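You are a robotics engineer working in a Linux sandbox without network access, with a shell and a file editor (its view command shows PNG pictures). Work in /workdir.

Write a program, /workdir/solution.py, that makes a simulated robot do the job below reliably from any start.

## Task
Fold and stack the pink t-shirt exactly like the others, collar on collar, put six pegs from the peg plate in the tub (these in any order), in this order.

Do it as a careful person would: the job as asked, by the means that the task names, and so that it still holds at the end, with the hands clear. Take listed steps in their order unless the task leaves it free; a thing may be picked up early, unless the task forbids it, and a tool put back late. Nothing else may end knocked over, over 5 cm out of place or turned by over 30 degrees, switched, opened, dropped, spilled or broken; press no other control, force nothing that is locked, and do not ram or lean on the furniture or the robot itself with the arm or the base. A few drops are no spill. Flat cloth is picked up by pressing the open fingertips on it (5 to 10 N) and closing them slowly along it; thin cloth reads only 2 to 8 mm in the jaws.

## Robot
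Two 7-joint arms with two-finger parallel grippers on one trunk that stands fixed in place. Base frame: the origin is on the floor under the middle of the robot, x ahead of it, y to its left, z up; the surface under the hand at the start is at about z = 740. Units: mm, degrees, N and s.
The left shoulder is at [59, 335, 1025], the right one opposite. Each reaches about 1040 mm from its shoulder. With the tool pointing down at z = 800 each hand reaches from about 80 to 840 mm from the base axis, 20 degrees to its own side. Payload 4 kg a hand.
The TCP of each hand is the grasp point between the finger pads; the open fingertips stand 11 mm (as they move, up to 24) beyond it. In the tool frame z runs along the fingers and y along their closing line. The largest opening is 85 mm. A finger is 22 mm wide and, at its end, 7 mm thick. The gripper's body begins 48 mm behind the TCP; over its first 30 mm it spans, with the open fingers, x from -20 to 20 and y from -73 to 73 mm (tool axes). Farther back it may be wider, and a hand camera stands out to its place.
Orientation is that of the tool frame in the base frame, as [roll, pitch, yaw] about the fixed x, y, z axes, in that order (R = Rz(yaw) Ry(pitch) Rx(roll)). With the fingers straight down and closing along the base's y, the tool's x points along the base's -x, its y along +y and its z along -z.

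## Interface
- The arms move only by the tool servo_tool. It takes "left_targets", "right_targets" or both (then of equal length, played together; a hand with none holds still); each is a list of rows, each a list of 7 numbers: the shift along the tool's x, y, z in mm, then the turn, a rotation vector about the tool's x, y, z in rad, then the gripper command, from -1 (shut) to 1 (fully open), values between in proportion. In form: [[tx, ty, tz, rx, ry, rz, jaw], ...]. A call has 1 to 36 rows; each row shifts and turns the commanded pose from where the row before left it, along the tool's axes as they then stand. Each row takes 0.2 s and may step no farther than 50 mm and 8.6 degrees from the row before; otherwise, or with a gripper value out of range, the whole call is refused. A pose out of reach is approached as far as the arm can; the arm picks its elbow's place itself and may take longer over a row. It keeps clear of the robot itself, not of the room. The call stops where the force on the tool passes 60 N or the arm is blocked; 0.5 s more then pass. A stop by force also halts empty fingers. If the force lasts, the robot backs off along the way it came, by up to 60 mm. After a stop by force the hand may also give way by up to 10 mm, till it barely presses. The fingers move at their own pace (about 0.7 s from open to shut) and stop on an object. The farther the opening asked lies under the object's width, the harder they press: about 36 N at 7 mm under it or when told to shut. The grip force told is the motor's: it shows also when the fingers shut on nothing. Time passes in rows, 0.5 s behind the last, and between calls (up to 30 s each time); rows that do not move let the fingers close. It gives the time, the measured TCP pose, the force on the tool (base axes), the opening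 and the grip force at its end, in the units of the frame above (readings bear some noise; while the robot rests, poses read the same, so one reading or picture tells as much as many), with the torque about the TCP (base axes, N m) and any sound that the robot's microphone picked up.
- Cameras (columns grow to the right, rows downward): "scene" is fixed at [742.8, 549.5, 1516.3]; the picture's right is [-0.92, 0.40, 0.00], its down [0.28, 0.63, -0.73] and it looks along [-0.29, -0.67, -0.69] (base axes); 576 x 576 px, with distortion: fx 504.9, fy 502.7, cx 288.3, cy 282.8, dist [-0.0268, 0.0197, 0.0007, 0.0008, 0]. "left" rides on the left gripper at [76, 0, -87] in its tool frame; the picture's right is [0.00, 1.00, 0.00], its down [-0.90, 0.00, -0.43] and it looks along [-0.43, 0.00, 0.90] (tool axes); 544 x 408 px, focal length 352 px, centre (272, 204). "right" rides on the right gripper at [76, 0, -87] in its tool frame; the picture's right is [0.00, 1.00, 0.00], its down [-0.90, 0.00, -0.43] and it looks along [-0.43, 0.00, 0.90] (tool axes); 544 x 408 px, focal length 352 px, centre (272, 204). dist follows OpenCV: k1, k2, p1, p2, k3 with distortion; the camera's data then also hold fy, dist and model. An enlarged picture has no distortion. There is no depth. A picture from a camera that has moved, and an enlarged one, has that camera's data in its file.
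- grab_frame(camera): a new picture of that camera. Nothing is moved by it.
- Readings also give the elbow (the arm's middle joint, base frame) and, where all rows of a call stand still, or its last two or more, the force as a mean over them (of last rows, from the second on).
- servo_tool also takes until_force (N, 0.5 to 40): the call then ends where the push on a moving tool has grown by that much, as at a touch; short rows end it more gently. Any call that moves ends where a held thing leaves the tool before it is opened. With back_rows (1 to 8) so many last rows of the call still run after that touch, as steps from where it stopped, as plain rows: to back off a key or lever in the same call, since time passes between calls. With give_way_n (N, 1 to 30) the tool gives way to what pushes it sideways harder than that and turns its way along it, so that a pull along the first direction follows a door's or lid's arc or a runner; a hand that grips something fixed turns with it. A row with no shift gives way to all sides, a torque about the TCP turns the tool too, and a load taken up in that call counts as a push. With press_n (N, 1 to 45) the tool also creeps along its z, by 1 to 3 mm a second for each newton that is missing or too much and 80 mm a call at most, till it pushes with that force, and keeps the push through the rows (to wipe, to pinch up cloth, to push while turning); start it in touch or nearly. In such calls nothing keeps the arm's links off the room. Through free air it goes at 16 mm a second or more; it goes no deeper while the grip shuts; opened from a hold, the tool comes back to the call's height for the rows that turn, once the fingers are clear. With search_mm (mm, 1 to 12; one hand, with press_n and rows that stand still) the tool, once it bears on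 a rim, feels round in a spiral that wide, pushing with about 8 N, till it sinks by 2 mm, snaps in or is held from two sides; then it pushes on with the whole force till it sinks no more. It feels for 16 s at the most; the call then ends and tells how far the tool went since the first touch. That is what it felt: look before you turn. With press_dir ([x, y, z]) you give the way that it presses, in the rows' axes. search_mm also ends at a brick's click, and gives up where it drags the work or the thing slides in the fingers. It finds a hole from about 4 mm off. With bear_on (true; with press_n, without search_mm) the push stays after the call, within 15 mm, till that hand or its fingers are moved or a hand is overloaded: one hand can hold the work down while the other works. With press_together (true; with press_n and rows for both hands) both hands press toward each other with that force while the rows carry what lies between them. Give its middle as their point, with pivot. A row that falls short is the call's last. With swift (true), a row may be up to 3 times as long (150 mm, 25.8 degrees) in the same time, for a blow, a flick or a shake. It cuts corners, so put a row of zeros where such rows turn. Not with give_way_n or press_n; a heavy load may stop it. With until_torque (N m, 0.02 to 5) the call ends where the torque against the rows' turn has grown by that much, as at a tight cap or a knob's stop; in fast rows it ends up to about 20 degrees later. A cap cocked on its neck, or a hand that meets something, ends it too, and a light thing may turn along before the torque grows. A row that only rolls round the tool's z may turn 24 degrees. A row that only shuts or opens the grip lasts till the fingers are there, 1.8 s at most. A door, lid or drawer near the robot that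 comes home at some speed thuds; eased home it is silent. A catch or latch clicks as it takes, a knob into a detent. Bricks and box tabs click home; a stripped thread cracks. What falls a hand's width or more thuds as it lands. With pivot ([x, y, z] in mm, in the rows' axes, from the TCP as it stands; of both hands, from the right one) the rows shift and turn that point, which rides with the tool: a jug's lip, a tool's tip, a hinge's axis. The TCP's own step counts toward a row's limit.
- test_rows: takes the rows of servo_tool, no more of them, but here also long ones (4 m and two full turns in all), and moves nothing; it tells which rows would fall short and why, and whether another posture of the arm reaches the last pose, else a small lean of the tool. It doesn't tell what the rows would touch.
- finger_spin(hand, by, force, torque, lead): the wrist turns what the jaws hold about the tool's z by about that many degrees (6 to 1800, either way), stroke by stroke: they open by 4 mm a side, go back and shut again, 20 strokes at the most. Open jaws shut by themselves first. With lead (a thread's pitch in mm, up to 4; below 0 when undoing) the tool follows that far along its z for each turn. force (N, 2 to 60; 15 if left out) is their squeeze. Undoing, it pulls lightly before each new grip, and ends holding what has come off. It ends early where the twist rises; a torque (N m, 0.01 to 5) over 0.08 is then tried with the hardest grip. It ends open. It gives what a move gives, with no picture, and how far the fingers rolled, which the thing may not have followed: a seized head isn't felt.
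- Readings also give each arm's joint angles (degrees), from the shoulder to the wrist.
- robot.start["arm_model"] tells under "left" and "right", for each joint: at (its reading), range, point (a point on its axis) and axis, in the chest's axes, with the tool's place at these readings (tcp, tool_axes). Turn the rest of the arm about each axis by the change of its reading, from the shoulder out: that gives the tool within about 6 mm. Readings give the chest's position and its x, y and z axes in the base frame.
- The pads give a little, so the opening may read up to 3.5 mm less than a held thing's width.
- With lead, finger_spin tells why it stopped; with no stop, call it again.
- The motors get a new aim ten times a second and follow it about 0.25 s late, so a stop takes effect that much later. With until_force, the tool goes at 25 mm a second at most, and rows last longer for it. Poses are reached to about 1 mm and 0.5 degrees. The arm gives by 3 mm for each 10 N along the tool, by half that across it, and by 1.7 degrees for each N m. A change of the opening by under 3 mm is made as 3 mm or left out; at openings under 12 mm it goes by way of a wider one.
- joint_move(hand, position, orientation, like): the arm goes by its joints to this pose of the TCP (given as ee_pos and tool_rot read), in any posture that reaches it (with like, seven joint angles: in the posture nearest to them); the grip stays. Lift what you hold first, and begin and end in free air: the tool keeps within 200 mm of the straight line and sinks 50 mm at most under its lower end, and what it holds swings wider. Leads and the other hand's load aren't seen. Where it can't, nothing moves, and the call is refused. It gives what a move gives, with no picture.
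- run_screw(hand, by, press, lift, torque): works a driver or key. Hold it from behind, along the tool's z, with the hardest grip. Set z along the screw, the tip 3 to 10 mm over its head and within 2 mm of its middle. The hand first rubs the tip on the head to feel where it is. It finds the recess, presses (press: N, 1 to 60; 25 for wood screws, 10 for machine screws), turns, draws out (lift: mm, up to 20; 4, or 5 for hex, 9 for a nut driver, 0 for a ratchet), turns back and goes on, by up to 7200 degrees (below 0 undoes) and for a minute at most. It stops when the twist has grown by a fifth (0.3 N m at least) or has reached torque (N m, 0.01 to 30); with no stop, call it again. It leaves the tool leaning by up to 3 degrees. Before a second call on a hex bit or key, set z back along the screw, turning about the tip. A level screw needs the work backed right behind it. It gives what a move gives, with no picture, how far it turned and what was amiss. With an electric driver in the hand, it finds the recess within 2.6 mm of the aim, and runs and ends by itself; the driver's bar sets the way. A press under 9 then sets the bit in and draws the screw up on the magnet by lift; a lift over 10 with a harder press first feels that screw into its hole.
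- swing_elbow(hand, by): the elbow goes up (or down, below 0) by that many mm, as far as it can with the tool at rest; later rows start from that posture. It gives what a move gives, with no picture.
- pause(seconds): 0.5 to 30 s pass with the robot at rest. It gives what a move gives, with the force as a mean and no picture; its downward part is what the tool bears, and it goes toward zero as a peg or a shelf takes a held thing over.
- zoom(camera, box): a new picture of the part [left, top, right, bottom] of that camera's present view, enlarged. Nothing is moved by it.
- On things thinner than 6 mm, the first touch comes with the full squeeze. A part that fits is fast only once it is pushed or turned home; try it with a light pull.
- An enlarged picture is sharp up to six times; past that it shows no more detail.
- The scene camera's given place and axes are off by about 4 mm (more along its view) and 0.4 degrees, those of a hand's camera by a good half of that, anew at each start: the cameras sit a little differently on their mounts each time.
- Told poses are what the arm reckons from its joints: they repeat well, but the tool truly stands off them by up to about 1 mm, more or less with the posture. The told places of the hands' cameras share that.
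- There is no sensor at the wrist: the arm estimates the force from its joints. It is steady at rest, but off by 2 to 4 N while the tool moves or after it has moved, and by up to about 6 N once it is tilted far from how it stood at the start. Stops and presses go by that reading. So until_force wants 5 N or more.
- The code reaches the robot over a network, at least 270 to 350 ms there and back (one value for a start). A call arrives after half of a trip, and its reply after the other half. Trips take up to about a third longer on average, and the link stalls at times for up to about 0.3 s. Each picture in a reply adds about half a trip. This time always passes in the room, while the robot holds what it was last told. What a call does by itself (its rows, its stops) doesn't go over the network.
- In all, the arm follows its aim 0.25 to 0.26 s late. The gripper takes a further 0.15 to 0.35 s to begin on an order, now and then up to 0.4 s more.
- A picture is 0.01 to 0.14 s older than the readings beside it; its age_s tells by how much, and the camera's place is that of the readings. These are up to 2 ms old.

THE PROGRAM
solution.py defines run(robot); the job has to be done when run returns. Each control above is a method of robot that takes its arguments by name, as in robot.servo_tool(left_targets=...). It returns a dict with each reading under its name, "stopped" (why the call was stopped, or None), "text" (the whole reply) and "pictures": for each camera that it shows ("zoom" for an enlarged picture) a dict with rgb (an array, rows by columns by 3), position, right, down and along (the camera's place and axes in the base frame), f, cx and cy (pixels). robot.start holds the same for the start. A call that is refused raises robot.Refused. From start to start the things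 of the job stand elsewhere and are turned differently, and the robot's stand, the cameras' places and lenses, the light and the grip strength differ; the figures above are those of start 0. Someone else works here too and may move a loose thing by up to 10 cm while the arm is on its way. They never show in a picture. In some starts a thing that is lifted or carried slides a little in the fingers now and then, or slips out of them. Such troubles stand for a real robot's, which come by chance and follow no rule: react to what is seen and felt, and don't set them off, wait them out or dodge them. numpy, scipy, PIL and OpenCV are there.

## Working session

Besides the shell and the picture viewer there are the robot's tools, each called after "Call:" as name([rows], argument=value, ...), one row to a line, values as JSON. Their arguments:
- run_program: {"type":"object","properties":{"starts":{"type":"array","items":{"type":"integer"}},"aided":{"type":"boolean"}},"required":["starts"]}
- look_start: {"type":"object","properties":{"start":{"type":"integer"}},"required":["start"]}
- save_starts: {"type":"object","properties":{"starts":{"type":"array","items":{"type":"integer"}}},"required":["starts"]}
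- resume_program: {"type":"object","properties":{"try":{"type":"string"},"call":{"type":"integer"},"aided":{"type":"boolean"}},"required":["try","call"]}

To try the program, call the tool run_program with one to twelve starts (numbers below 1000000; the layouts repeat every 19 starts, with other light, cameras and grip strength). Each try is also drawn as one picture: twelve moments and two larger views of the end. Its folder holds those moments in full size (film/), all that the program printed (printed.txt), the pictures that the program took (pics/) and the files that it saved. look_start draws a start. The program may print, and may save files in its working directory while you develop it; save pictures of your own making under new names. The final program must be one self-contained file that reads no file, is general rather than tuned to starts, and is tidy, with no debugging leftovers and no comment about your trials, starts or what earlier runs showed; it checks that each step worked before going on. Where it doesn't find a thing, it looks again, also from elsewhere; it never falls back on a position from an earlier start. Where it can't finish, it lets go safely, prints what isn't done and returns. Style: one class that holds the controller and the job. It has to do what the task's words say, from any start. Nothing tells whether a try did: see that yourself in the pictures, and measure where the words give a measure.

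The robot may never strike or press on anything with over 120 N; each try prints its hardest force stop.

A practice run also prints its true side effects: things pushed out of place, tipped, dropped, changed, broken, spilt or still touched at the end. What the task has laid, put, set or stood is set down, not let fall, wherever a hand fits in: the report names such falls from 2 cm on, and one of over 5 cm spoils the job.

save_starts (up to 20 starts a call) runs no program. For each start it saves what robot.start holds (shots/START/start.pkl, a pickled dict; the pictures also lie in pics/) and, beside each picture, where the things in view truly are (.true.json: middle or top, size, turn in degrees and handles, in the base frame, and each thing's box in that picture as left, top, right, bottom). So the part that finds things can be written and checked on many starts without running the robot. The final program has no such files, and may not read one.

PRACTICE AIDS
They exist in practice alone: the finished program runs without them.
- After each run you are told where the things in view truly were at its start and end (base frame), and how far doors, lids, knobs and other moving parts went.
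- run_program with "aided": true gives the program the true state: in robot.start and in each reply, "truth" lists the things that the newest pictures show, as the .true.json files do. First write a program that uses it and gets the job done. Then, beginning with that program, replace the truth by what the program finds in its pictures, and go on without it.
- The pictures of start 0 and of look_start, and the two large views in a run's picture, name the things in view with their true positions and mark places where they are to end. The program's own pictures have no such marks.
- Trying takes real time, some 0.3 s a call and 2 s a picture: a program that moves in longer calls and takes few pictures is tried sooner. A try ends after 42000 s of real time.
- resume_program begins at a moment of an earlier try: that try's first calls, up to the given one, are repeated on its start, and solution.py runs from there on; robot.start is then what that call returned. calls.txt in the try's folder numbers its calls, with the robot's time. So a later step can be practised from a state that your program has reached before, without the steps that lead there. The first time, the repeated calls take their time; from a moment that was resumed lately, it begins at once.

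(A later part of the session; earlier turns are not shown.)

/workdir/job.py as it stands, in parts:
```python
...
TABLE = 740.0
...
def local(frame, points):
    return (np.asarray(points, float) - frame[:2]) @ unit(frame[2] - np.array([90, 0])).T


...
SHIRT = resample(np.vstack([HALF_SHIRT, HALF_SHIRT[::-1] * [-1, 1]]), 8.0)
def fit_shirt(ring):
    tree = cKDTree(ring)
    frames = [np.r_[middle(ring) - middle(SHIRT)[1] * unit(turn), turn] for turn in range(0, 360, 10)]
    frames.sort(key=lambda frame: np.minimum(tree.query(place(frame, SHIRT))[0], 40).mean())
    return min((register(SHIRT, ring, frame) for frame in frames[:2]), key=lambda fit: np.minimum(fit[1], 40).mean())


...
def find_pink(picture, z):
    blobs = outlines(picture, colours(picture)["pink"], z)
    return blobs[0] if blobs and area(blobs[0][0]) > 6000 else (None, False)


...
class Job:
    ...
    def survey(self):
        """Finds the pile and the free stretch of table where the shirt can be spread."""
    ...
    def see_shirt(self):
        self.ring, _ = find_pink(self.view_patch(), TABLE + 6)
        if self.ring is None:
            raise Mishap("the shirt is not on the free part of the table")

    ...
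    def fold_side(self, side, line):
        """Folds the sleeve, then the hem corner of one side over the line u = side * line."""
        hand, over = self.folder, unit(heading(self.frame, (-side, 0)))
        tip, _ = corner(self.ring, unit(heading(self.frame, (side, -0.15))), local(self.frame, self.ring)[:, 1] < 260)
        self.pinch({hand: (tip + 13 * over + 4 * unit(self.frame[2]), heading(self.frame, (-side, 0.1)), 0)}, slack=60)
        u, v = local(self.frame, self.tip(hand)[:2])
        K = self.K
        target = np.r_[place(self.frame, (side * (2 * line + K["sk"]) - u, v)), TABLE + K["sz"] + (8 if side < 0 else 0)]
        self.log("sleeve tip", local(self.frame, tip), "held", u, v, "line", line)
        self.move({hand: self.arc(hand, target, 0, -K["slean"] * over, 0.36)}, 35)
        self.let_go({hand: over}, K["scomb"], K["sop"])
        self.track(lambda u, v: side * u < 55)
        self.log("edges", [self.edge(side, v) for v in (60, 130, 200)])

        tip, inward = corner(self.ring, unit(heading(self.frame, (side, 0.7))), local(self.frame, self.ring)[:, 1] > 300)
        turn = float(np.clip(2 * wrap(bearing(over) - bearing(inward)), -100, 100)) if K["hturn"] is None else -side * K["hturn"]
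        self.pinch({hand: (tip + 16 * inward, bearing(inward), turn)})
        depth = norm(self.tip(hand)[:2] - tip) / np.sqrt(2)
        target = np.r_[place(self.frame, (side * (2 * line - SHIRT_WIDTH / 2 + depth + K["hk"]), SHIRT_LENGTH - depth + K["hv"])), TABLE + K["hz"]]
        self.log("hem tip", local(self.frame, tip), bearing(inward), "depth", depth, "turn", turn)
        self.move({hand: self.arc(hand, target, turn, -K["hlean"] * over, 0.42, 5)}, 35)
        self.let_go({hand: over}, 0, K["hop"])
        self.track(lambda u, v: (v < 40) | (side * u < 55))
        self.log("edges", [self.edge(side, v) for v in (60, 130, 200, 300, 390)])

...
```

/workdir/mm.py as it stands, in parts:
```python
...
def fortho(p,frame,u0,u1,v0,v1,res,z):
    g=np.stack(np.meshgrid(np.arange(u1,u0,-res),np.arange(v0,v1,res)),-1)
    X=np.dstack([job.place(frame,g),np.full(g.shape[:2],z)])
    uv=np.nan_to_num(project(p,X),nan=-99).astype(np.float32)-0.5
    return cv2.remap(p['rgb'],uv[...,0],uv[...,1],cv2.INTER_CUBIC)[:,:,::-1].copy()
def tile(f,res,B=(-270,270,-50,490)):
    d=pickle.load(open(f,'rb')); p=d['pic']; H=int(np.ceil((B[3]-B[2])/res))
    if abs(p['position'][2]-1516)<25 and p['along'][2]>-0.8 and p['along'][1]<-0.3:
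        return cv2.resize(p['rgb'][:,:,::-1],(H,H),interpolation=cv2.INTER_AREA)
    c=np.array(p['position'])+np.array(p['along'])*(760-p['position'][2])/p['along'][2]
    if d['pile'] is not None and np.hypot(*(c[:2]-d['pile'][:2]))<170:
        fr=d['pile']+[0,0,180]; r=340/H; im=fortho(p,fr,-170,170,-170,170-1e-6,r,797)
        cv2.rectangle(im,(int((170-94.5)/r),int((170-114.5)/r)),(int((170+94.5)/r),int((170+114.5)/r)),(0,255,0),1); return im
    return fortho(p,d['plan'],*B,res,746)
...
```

View /workdir/tmp/v.png

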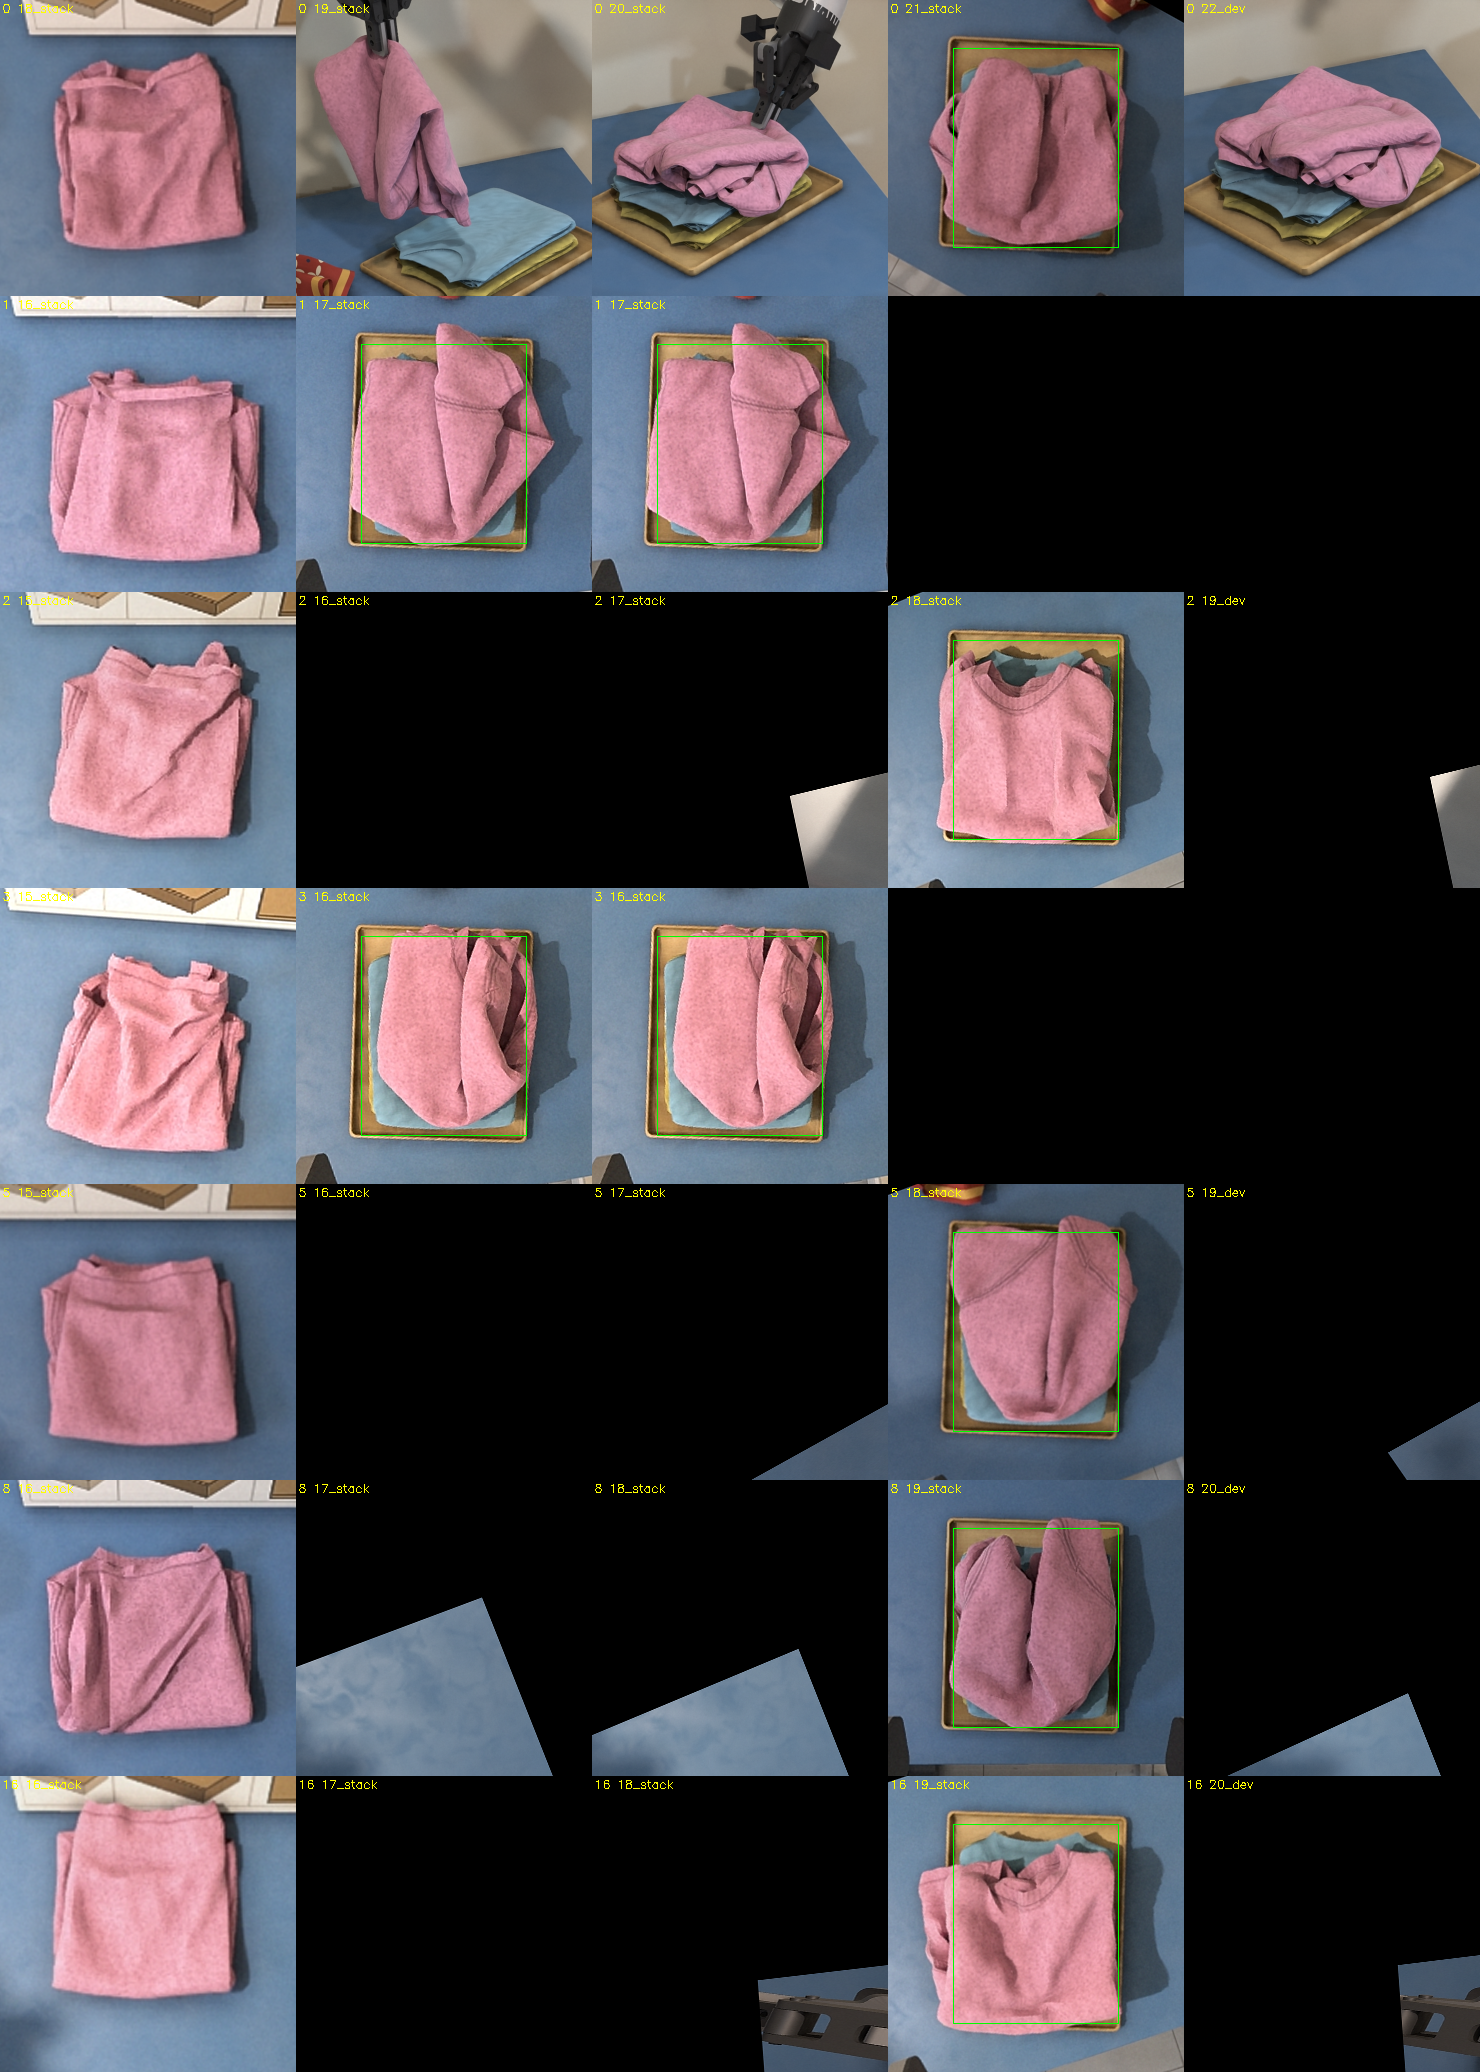

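```bash
cd /workdir && sed -i "s/if abs(p\['position'\]\[2\]-1516)<25 and p\['along'\]\[2\]>-0.8 and p\['along'\]\[1\]<-0.3:/if p['rgb'].shape[:2]!=(408,544) or p['f']>420:/" mm.py && PER=2 B="(-170,170,-60,280)" python3 mm.py 013 stack:2,stack:3,dev 1.15 2 5 8 16; python3 - <<'EOF'
import pickle,glob,numpy as np
for s in range(19):
    try: d=pickle.load(open(f'shots/{s}/start.pkl','rb'))
    except Exception as e: print(s,e); continue
    p=d['pictures']['scene']; print(s,np.round(p['position']),np.round(p['along'],2),round(p['f']))
EOF
grep -h " stack" runs/013_start{2,16,5,8}/log.txt | grep -v "PIC\|alone" | cut -c1-150; sed -n '/22 PIC\|23 PIC/,$p' runs/013_start11/log.txt | grep -v "^  *File\|^    " | cut -c1-230 | tail -12
```

```text
0 [ 743.  550. 1516.] [-0.29 -0.67 -0.69] 505
1 [ 787. -480. 1452.] [-0.38  0.59 -0.71] 565
2 [ 290.  492. 1562.] [ 0.13 -0.61 -0.78] 494
3 [ 747. -586. 1348.] [-0.3   0.79 -0.54] 486
4 [ 624.  885. 1408.] [-0.2  -0.78 -0.59] 622
5 [ -85. 1062. 1491.] [ 0.48 -0.69 -0.55] 756
6 [ 703.  571. 1378.] [-0.18 -0.84 -0.51] 462
7 [ 286.  888. 1394.] [ 0.16 -0.75 -0.64] 512
8 [ 756. -532. 1829.] [-0.23  0.58 -0.78] 728
9 [ 528. -630. 1336.] [-0.12  0.84 -0.53] 469
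10 [ 225.  983. 1304.] [ 0.23 -0.79 -0.56] 516
11 [  -8. -864. 1408.] [ 0.59  0.62 -0.53] 756
12 [ 781. -423. 1540.] [-0.32  0.56 -0.76] 738
13 [ 132. -603. 1377.] [ 0.44  0.72 -0.53] 741
14 [ 873.  420. 1608.] [-0.39 -0.41 -0.82] 636
15 [ 901. -717. 1728.] [-0.29  0.69 -0.66] 756
16 [ 355.  983. 1647.] [ 0.06 -0.76 -0.64] 715
17 [ 796.  479. 1523.] [-0.2  -0.67 -0.71] 682
18 [ 821.  629. 1414.] [-0.34 -0.75 -0.57] 591
 66 2431 t191.7 jo stack.see_pile.straighte.swing |r 363 -644 1114 F -3 1 1 o85.0 J -77 -18 -20 65 
 70 2448 t197.3 se stack.pinch          |r 492 -299 841 F -1 0 0 o49.9 J -30 -55 45 39 
 71 2518 t200.8 se stack.pinch          |r 496 -299 769 F 2 -1 16 o5.9 J -27 -48 54 32 
 72 2577 t203.3 se stack                |r 611 -313 1081 F 1 0 -1 o5.5 J -20 -59 37 61 
 73 2657 t206.6 se stack                |r 582 -704 1070 F 0 0 0 o5.1 J -30 20 -16 -70 
 75 2756 t211.0 se stack                |r 344 -608 824 F 1 0 0 o5.1 J -31 18 -16 -52 
 77 2810 t213.8 se stack.let_go         |r 332 -603 884 F -1 1 0 o35.1 J -29 22 -12 -55 
 79 2825 t220.0 jo stack.straighte.swing |r 363 -643 1114 F -1 1 1 o85.0 J -78 -20 -20 64 
> stacked [429 -643 -22] [-113 -119] [91 101] fill 0.84
 71 2369 t196.2 se stack.pinch          |r 529 -224 841 F 1 1 -2 o50.3 J 16 5 -3 80 
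 72 2454 t200.1 se stack.pinch          |r 532 -224 770 F 1 0 15 o6.5 J 14 3 -4 80 
 73 2520 t202.6 se stack                |r 648 -225 1081 F 1 1 -2 o6.5 J 11 4 -3 81 
 74 2598 t206.1 se stack                |r 509 -577 1085 F 0 0 -1 o5.4 J -3 52 -25 -61 
 76 2702 t210.4 se stack                |r 315 -512 825 F 2 0 3 o5.4 J 0 54 -65 0 
 78 2777 t213.4 se stack.let_go         |r 280 -501 884 F 1 -1 0 o34.7 J 23 82 -40 -18 
 80 2815 t224.6 jo stack.straighte.swing |r 342 -543 1114 F 2 -1 0 o84.7 J -62 -6 -23 62 
> stacked [408 -543 -18] [-135 -127] [98 91] fill 0.87
 69 2460 t197.3 jo stack.see_pile.straighte.swing |l 431 260 1152 F 0 -2 -1 o85.3 J -1 -14 3 -13 
 73 2477 t204.5 se stack.pinch          |r 517 -17 844 F 0 0 -1 o40.0 J 20 -26 22 41 
 74 2618 t212.4 se stack.pinch          |r 519 -16 768 F 3 1 8 o4.4 J 22 -23 25 39 
 75 2659 t214.9 se stack                |r 633 -16 1081 F 1 1 -1 o4.4 J 22 -25 20 56 
 76 2723 t218.4 se stack                |r 585 -435 1087 F 1 1 -3 o4.4 J 4 33 -18 -88 
 78 2818 t223.4 se stack                |r 400 -364 825 F 0 0 0 o4.4 J 16 29 -23 -81 
 80 2852 t226.2 se stack.let_go         |r 388 -360 885 F 0 1 0 o35.1 J 23 35 -15 -89 
> stacked [486 -396 -21] [-99 -102] [115 134] fill 0.79
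 71 2177 t195.2 se stack.pinch          |r 525 -179 841 F 1 1 -1 o49.9 J -8 -44 36 44 
 72 2351 t203.4 se stack.pinch          |r 530 -178 769 F 2 -1 14 o7.9 J -5 -38 42 40 
 73 2417 t206.7 se stack                |r 645 -174 1081 F 1 0 0 o6.5 J 5 -42 32 66 
 74 2492 t210.7 se stack                |r 555 -539 1085 F 0 1 -2 o4.1 J -13 21 -11 -60 
 76 2595 t215.5 se stack                |r 346 -539 824 F 3 0 -1 o4.1 J -38 16 -80 37 
 78 2667 t218.7 se stack.let_go         |r 309 -539 883 F 0 0 -2 o35.3 J -25 38 -53 17 
> stacked [448 -540 -0.06] [-101 -115] [92 127] fill 0.77
 25  689 t 62.2 se spread_by.pinch      |l 477 -423 766 F 0 1 6 o3.6 J 38 -64 24 62 |r 510 -608 766 F -1 1 8 o2.3 J -28 6 -6 16 
 26  780 t 65.4 se spread_by.lay_with_  |l 561 -330 1173 F -2 -1 -1 o3.1 J 60 -18 59 26 |r 675 -723 1179 F -1 1 -1 o2.3 J -44 -3 -23 20 
 27  891 t 69.5 se spread_by.lay_with_  |l 299 -465 776 F -1 -1 0 o3.1 J 64 -38 39 20 |r 380 -754 778 F 0 -1 0 o2.3 J -49 7 -8 38 
 28  932 t 72.2 se spread_by.lay_with_.let_go |l 288 -468 834 F 0 -1 0 o40.0 J 65 -38 38 21 |r 369 -757 838 F 0 0 0 o40.3 J -49 8 -7 38 
 29  939 t 75.9 se see_shirt.alone      |l 433 260 1152 F 0 -1 0 o85.3 J -3 -15 3 -13 |r 471 -554 1307 F 0 3 0 o85.3 J -40 -1 -16 34 
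 30 PIC p09_see_shirt C 712 -689 744, 639 -387 752, 293 -472 744, 366 -750 750, 372 -583 744, 483 -573 749 top789 open0.71
> hem [134 63] -129
> hem [-173 78] 149
 31  951 t 80.5 se turn_over.pinch      |l 607 -389 765 F -10 11 -26 o40.3 J 59 -9 65 -74 |r 686 -672 857 F 1 0 0 o40.3 J -23 32 -30 -83 stopped in row 7 (left hand): the arm was blocked; the commanded pose is now the measured one
Traceback (most recent call last):
job.Mishap: the arm met something
```

View /workdir/tmp/v.png

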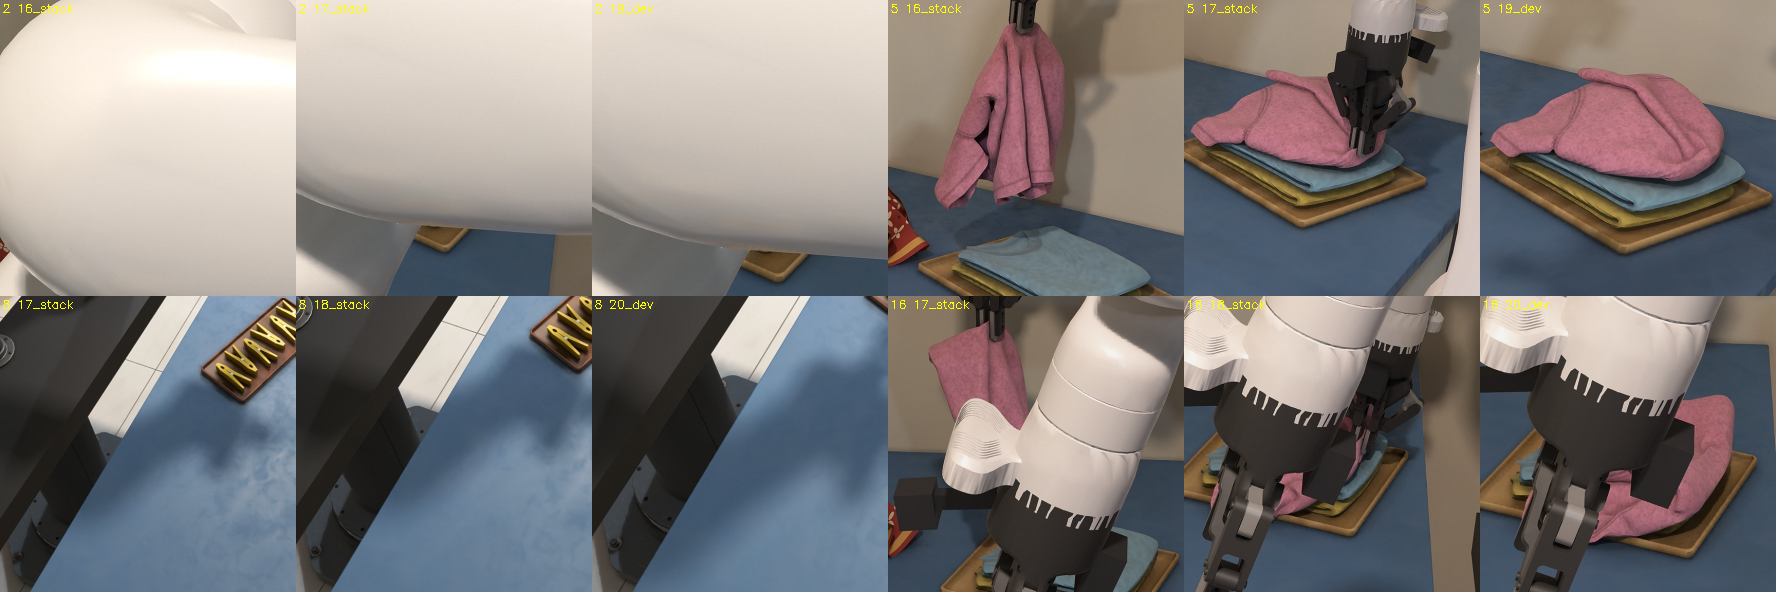

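```bash
cd /workdir
for s in 0 1 2 3 4 5 8 10 15 16; do echo "== $s: $(grep -h '^> \(plan\|fit\|sleeve tip\|hem tip\|edges\|track\)' runs/013_start$s/log.txt | sed 's/^> //; s/ depth.*//; s/sleeve tip/S/; s/hem tip/H/; s/track/t/; s/edges/e/; s/0\.[0-9][0-9]/0/g' | tr '\n' ' ')"; done; tail -3 runs/013_start11/calls.txt | cut -c1-600; grep -h "^> plan" runs/013_start{6,11}/log.txt; ls runs/013_start11/film
```

```text
== 0: plan [748 -316 180] right pile [483 -739 29] fit [-4 -11 -2] 6 S [241 115] held 210 121 line 94 t [0 -0 -0] e [107 106 106] H [143 411] -52 t [-9 6 2] e [117 115 113 105 94] S [-235 106] held -204 112 line 88 t [0 -0 -0] e [90 92 96] H [-109 441] 45 t [-0 -0 0] e [92 94 94 88 70] 
== 1: plan [684 -332 180] right pile [430 -701 -8] fit [-8 -15 -4] 4 S [245 107] held 195 115 line 94 t [0 -0 -0] e [115 116 118] H [145 420] -59 t [-6 5 2] e [118 116 113 98 89] S [-237 102] held -206 108 line 90 t [-0 0 -0] e [120 119 120] H [-132 436] 42 t [-0 -0 0] e [119 120 121 113 91] 
== 2: plan [700 -308 180] right pile [430 -644 -20] fit [-0 -7 -2] 7 S [240 105] held 197 109 line 94 t [-0 -0 -0] e [105 101 100] H [100 440] -45 t [-2 -2 -0] e [108 105 102 96 87] S [-225 92] held -194 98 line 92 t [0 -0 -0] e [103 101 100] H [-150 405] 55 t [-0 -2 -0] e [108 105 95 88 79] 
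== 3: plan [748 -292 184] right pile [481 -656 -8] fit [-10 -0 -0] 6 S [232 127] held 201 132 line 94 t [-0 0 -0] e [88 98 109] H [143 431] -34 t [-2 0 0] e [85 96 95 81 87] S [-240 106] held -208 107 line 97 t [-0 0 -3] e [110 113 116] H [-138 432] 50 t [-5 -11 -2] e [113 112 104 96 92] 
== 4: plan [652 -68 184] right pile [365 -440 9] fit [-8 -11 -3] 10 S [221 95] held 190 101 line 94 t [0 -0 -0] e [110 113 115] H [128 431] -38 t [-3 0 0] e [115 116 113 100 84] S [-239 92] held -208 98 line 90 t [0 0 -0] e [124 121 125] H [-144 430] 49 t [-2 -3 -0] e [125 121 112 103 92] 
== 5: plan [748 -20 180] right pile [486 -395 -21] fit [-11 -5 -0] 8 S [237 113] held 205 110 line 94 t [-0 0 -0] e [113 102 105] H [113 440] -44 t [-3 0 0] e [116 104 102 100 90] S [-198 74] held -167 80 line 92 t [0 -0 -0] e [103 105 109] H [-123 431] 47 t [-4 -2 -0] e [105 105 105 97 81] 
== 8: plan [740 -172 180] right pile [448 -539 0] fit [-8 -4 -0] 4 S [241 112] held 210 112 line 94 t [-0 0 -0] e [111 112 122] H [143 432] -44 t [-5 4 1.33] e [116 111 108 99 78] S [-243 108] held -212 114 line 92 t [0 0 0] e [115 114 115] H [-121 433] 51 t [0 0 0] e [115 114 110 96 78] 
== 10: plan [652 140 188] left pile [361 -208 1.44] fit [-7 -10 -2] 8 S [249 109] held 198 109 line 94 t [-0 0 -0] e [100 93 95] H [95 447] -32 t [-16 3 2] e [109 99 97 95 84] S [-235 96] held -204 102 line 95 t [0 0 0] e [104 106 105] H [-119 439] 58 t [-5 -6 -1.21] e [108 107 97 92 76] 
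== 15: plan [796 -204 180] right pile [503 -588 5] fit [-12 12 -0] 5 S [245 114] held 184 123 line 94 t [0 -0 -0] e [101 105 105] H [148 413] -48 t [-2 1.01 0] e [103 105 100 97 93] S [-241 112] held -211 118 line 92 t [0 -0 -0] e [98 96 98] H [-107 443] 47 t [-2 -2 -0] e [101 97 94 85 73] 
== 16: plan [708 -228 180] right pile [408 -543 -19] fit [3 0 0] 6 S [244 101] held 213 107 line 94 t [1.15 -2 -0] e [97 101 105] H [152 411] -50 t [-2 0 0] e [101 102 100 97 94] S [-246 102] held -216 108 line 92 t [-0 3 0] e [102 104 104] H [-112 443] 51 t [0 0 0] e [103 104 100 98 81] 
29 75.9 s servo_tool
30 76.2 s grab_frame
31 80.5 s servo_tool
> plan [828 -444 188] right pile [581 -814 -14]
> plan [740 -500 196] right pile [467 -904 25]
00_0s.png
01_7s.png
02_14s.png
03_20s.png
04_28s.png
05_34s.png
06_50s.png
07_55s.png
08_62s.png
09_69s.png
10_76s.png
11_81s.png
```

```bash
cd /workdir && python3 - <<'EOF'
import cv2,glob,numpy as np
a=cv2.imread(sorted(glob.glob('runs/013_start11/film/*'))[-1]); b=cv2.imread('runs/013_start11/film.png'); print(a.shape,b.shape)
c=cv2.imread('runs/013_start0/film.png')
h=b.shape[0]
cv2.imwrite('tmp/v.png',cv2.resize(b,None,fx=1100/b.shape[1],fy=1100/b.shape[1],interpolation=cv2.INTER_AREA))
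import pickle
d=pickle.load(open('shots/0/start.pkl','rb')); m=d['arm_model']['left']
for k,v in m.items(): print(k,v)
EOF
```

```text
(400, 640, 3) (1000, 1280, 3)
at [-13.71, 31.83, -52.0, 80.5, 25.06, 79.68, 141.54]
range [[-175.0, 175.0], [-126.0, 126.0], [-175.0, 175.0], [2.0, 145.0], [-175.0, 175.0], [-117.0, 117.0], [-175.0, 175.0]]
point [[60.0, 330.0, -128.4], [58.7, 335.2, 0.0], [165.0, 367.7, 178.7], [269.6, 389.2, 360.1], [426.9, 256.8, 325.2], [508.4, 191.8, 306.1], [508.2, 191.9, 138.7]]
axis [[0.0, 0.0, -1.0], [-0.2371, 0.9715, 0.0], [0.5124, 0.125, 0.8496], [0.5044, 0.7569, -0.4156], [0.77, -0.6121, -0.1801], [0.6224, 0.7827, 0.0012], [0.0, 0.0015, -1.0]]
slides [False, False, False, False, False, False, False]
tcp [508.2, 192.2, -3.4]
tool_axes [[-1.0, 0.0007, 0.0], [0.0007, 1.0, 0.0015], [0.0, 0.0015, -1.0]]
```

View /workdir/tmp/v.png

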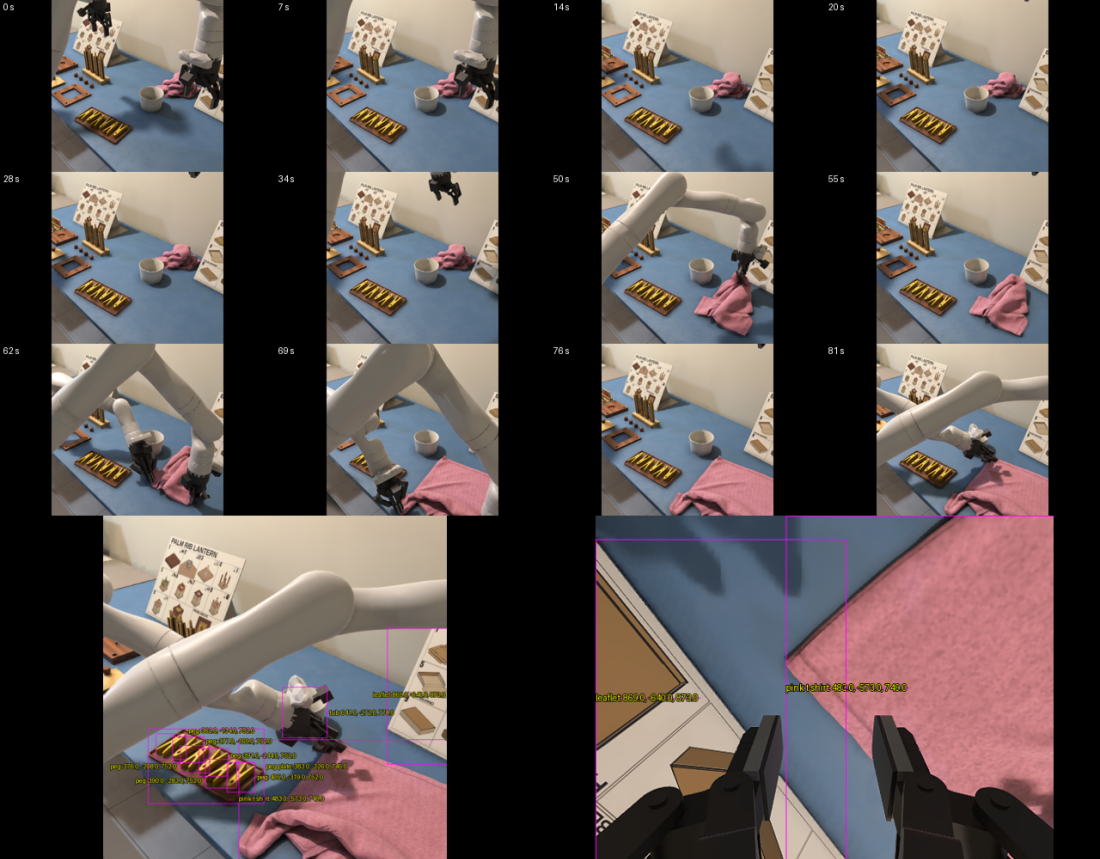

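```bash
cd /workdir && for s in 19 38 57 76 95; do f=$(ls runs/00[78]_start$s/pics/*scene.json 2>/dev/null | head -1); [ -n "$f" ] && python3 -c "
import json,numpy as np;p=json.load(open('$f'));print($s,np.round(p['position']),np.round(p['along'],2),round(p['f']))"; done; cat fake.py | head -70; python3 - <<'EOF'
import pickle,glob,numpy as np,job
from job import *
for s in (0,1,2,3,4,5,8,10,15,16):
    d=pickle.load(open(sorted(glob.glob(f'runs/013_start{s}/p*see_shirt.pkl'))[2],'rb'))
    ring,_=find_pink(d['pic'],TABLE+6); fr,m=fit_shirt(ring); o=local(fr,ring)
    top=[o[(abs(o[:,0]-u)<4)&(o[:,1]<150),1].min() for u in (130,100,75,52,25,0,-25,-52,-75,-100,-130)]
    print(s,np.round(top).astype(int),'mean',m.mean().round(1),'max top',m[(SHIRT[:,1]<60)&(abs(SHIRT[:,0])<140)].max().round(), 'sleeves',m[SHIRT[:,0]>170].max().round(),m[SHIRT[:,0]<-170].max().round(),'hem',o[abs(o[:,0])<100,1].max().round())
EOF
```

```text
19 [ 858. -410. 1567.] [-0.37  0.52 -0.77] 661
38 [ 828. -927. 1532.] [-0.25  0.82 -0.51] 756
57 [ 752.  484. 1540.] [-0.3  -0.6  -0.74] 494
76 [ 757.  463. 1559.] [-0.29 -0.55 -0.78] 497
95 [ 618.  558. 1522.] [-0.15 -0.63 -0.76] 481
# dry run against canned pictures of a survey run: catches exceptions, shows plans and routes
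import sys,os,pickle,glob,numpy as np,cv2
sys.path.insert(0,'/workdir')
from scipy.spatial.transform import Rotation as Ro
from job import *
from dev import OFF
class Fake:
    class Refused(Exception): pass
    def __init__(s,start):
        s.start=pickle.load(open(f'/workdir/shots/{start%19}/start.pkl','rb')); s.st={k:v for k,v in s.start.items() if k!='pictures'}; s.st['stopped']=None; s.off=np.array(OFF[start%19]); s.k=0
        r=glob.glob(f'/workdir/runs/0[01][09]_start{start%19}')[0]; s.P={os.path.basename(f)[1:-4]:pickle.load(open(f,'rb'))['pic'] for f in glob.glob(r+'/p*.pkl')}
        s.cloth=[pickle.load(open(f,'rb'))['pic'] for f in sorted(glob.glob('/workdir/runs/008_start19/p0[0-6]*.pkl'))+['/workdir/runs/008_start171/p06f.pkl']*9]
    def servo_tool(s,**k):
        for h in HANDS:
            rows=k.get(h+'_targets')
            if not rows: continue
            assert len(rows)<=36
            R=Ro.from_euler('xyz',s.st[h+'_tool_rot'],degrees=True); p=np.array(s.st[h+'_ee_pos'],float); m=3 if k.get('swift') else 1; n=len(rows)
            for r in rows:
                assert np.isfinite(r).all() and np.linalg.norm(r[:3])<=50*m and np.degrees(np.linalg.norm(r[3:6]))<=8.6*m,r
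                p=p+R.apply(r[:3]); R=R*Ro.from_rotvec(r[3:6]); z=R.apply([0,0,1]); d=norm(p-310*z-SHOULDER[h])
                if not 250<d<730: s.bad=max(getattr(s,'bad',0),abs(d-490)-240); print('  STRAIN',h,p.round(),round(d),__import__('devjob').stage())
            s.st[h+'_ee_pos']=list(p); s.st[h+'_tool_rot']=list(R.as_euler('xyz',degrees=True)); s.st[h+'_opening']=max(8,42.5*(r[6]+1))
        s.st['time_s']+=.2*n+.8; return dict(s.st)
    def joint_move(s,hand,position,orientation,like):
        s.st[hand+'_ee_pos']=position; s.st[hand+'_tool_rot']=orientation; s.st[hand+'_joint angles']=like; s.st['time_s']+=7; return dict(s.st)
    def zoom(s,camera,box): return dict(s.st,pictures={'zoom':s.P['02s']})
    def pause(s,seconds): return dict(s.st)
    def grab_frame(s,camera):
        import devjob; st=devjob.stage(); d=sys._getframe(1).f_locals['s'].d
        if 'see_shirt' in st or st==['stack']:
            p=dict(s.cloth[s.k]); s.k+=1; p['position']=np.array(p['position'])+np.r_[d.plan[:2]-[720,-335],0]
        elif 'see_pile' in st: p=s.P['04pile'] if 'sweep' not in st else s.P['03s']
        elif st[0]=='draw_out_heap': p=s.P['00s' if s.off[1]>=100 else '01s']
        elif st[0]=='survey': p=s.P[('00s' if camera=='left' else '01s') if d.plan is None else '05patch']
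        else: p=s.P['06pegs']
        return dict(s.st,pictures={camera:p})
if __name__=='__main__':
    import solution
    for st in map(int,sys.argv[1:]):
        os.makedirs(f'/tmp/fake_start{st}',exist_ok=True); os.chdir(f'/tmp/fake_start{st}'); os.system('rm -f *'); f=Fake(st); solution.run(f); print(st,round(f.st['time_s']))
0 [46 31 23 28 32 31 32 36 36 41 50] mean 6.3 max top 35.0 sleeves 6.0 11.0 hem 440.0
1 [40 27 17  2 12 15 13 21 25 30 40] mean 4.2 max top 19.0 sleeves 11.0 15.0 hem 441.0
2 [46 34 26 23 26 25 26 29 31 34 43] mean 6.7 max top 28.0 sleeves 11.0 26.0 hem 439.0
3 [41 28 18  4 18 26 33 39 40 42 49] mean 5.8 max top 38.0 sleeves 17.0 8.0 hem 440.0
4 [40 26 19 23 28 34 41 47 47 50 52] mean 9.6 max top 45.0 sleeves 34.0 18.0 hem 440.0
5 [42 33 17  8 16 15 15 17 22 29 39] mean 8.3 max top 16.0 sleeves 11.0 49.0 hem 439.0
8 [40 27 16  3 11 14 13 22 27 33 43] mean 4.4 max top 21.0 sleeves 9.0 9.0 hem 443.0
10 [38 23 16 21 26 33 40 46 50 53 57] mean 7.7 max top 45.0 sleeves 9.0 15.0 hem 444.0
15 [46 33 23 11 20 22 26 33 38 43 52] mean 5.4 max top 32.0 sleeves 4.0 5.0 hem 439.0
16 [37 28 26 28 28 28 27 27 25 27 38] mean 5.7 max top 27.0 sleeves 15.0 15.0 hem 442.0
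```

```bash
cd /workdir && python3 - <<'EOF'
import cv2,glob,numpy as np,pickle
ims=[]
for s,n in ((0,'p19'),(5,'p16'),(16,'p17')):
    p=pickle.load(open(glob.glob(f'runs/013_start{s}/{n}*.pkl')[0],'rb'))['pic']; ims.append(cv2.resize(p['rgb'][:,:,::-1],(520,520)))
cv2.imwrite('tmp/v.png',np.hstack(ims))
EOF
grep -h " stack.pinch" runs/013_start{1,3}/log.txt | cut -c1-120; ls runs/013_start{0,1,3,8}/film | tr '\n' ' '
```

```text
 73 2407 t210.4 se stack.pinch          |r 456 -340 841 F 0 -1 2 o50.3 J -35 -49 39 52 
 74 2469 t213.8 se stack.pinch          |r 460 -341 768 F 1 -1 14 o6.8 J -28 -40 50 42 
 70 2439 t203.1 se stack.pinch          |r 515 -296 842 F 0 0 0 o39.6 J -8 -19 15 70 
 71 2604 t211.0 se stack.pinch          |r 518 -297 768 F 1 -1 12 o4.8 J -6 -16 19 67 
runs/013_start0/film: 00_0s.png 01_17s.png 02_39s.png 03_56s.png 04_70s.png 05_93s.png 06_108s.png 07_134s.png 08_152s.png 09_172s.png 10_210s.png 11_228s.png  runs/013_start1/film: 00_0s.png 01_27s.png 02_40s.png 03_64s.png 04_78s.png 05_98s.png 06_110s.png 07_135s.png 08_150s.png 09_182s.png 10_204s.png 11_233s.png  runs/013_start3/film: 00_0s.png 01_18s.png 02_45s.png 03_59s.png 04_76s.png 05_98s.png 06_113s.png 07_140s.png 08_159s.png 09_177s.png 10_211s.png 11_230s.png  runs/013_start8/film: 00_0s.png 01_19s.png 02_43s.png 03_57s.png 04_73s.png 05_95s.png 06_109s.png 07_134s.png 08_150s.png 09_166s.png 10_203s.png 11_223s.png 
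```

View /workdir/tmp/v.png

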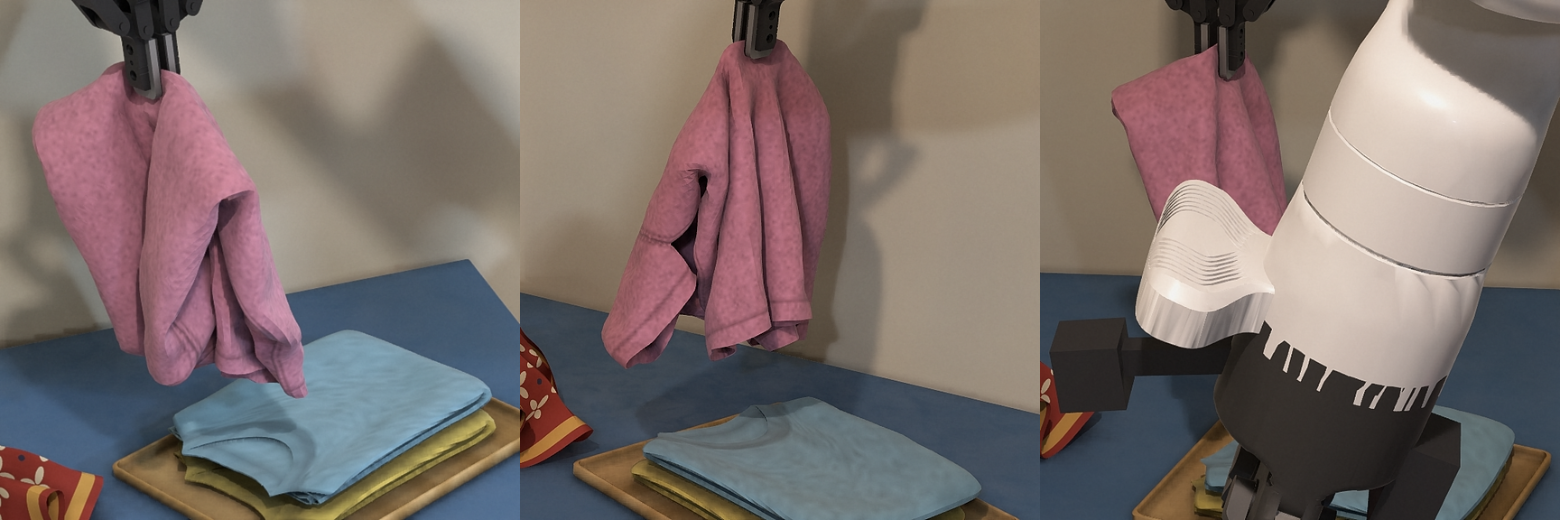

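```bash
cd /workdir
python3 - <<'EOF'
import pickle,glob,numpy as np,cv2
from mm import *
ims=[]
for s in (0,2,5,10):
    d=pickle.load(open(sorted(glob.glob(f'runs/013_start{s}/p*survey.pkl'))[-3],'rb')); p=d['pic']
    T={t['name']:t for t in d['truth']}
    t=T['clothes tray']; 
    if s==0:
        for n in T: 
            if 'fold' in n or 'tray' in n or 'scarf' in n: print({k:v for k,v in T[n].items() if k not in('box',)})
    c=t.get('centre'); yaw=[v for k,v in t.items() if 'turn' in k or 'yaw' in k][0]
    fr=np.r_[c[:2],yaw+90+180]
    im=fortho(p,fr,-160,160,-180,180,0.8,752); cv2.rectangle(im,(int((160-112.5)/.8),int((180-135)/.8)),(int((160+112.5)/.8),int((180+135)/.8)),(0,255,0),1); ims.append(im)
cv2.imwrite('tmp/v.png',np.hstack(ims))
EOF
```

```text
{'name': 'folded blue t-shirt', 'centre': [487.0, -738.0, 775.0], 'size': [189.0, 229.0, 21.0], 'yaw': -62.0, 'tilt': 0, 'foot_top_z': [765.0, 786.0]}
{'name': 'folded yellow t-shirt', 'centre': [493.0, -734.0, 754.0], 'size': [189.0, 229.0, 21.0], 'yaw': -65.0, 'tilt': 0, 'foot_top_z': [742.0, 766.0]}
{'name': 'clothes tray', 'centre': [490.0, -732.0, 746.0], 'size': [225.0, 270.0, 12.0], 'yaw': -64.0, 'tilt': 0, 'foot_top_z': [740.0, 752.0]}
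```

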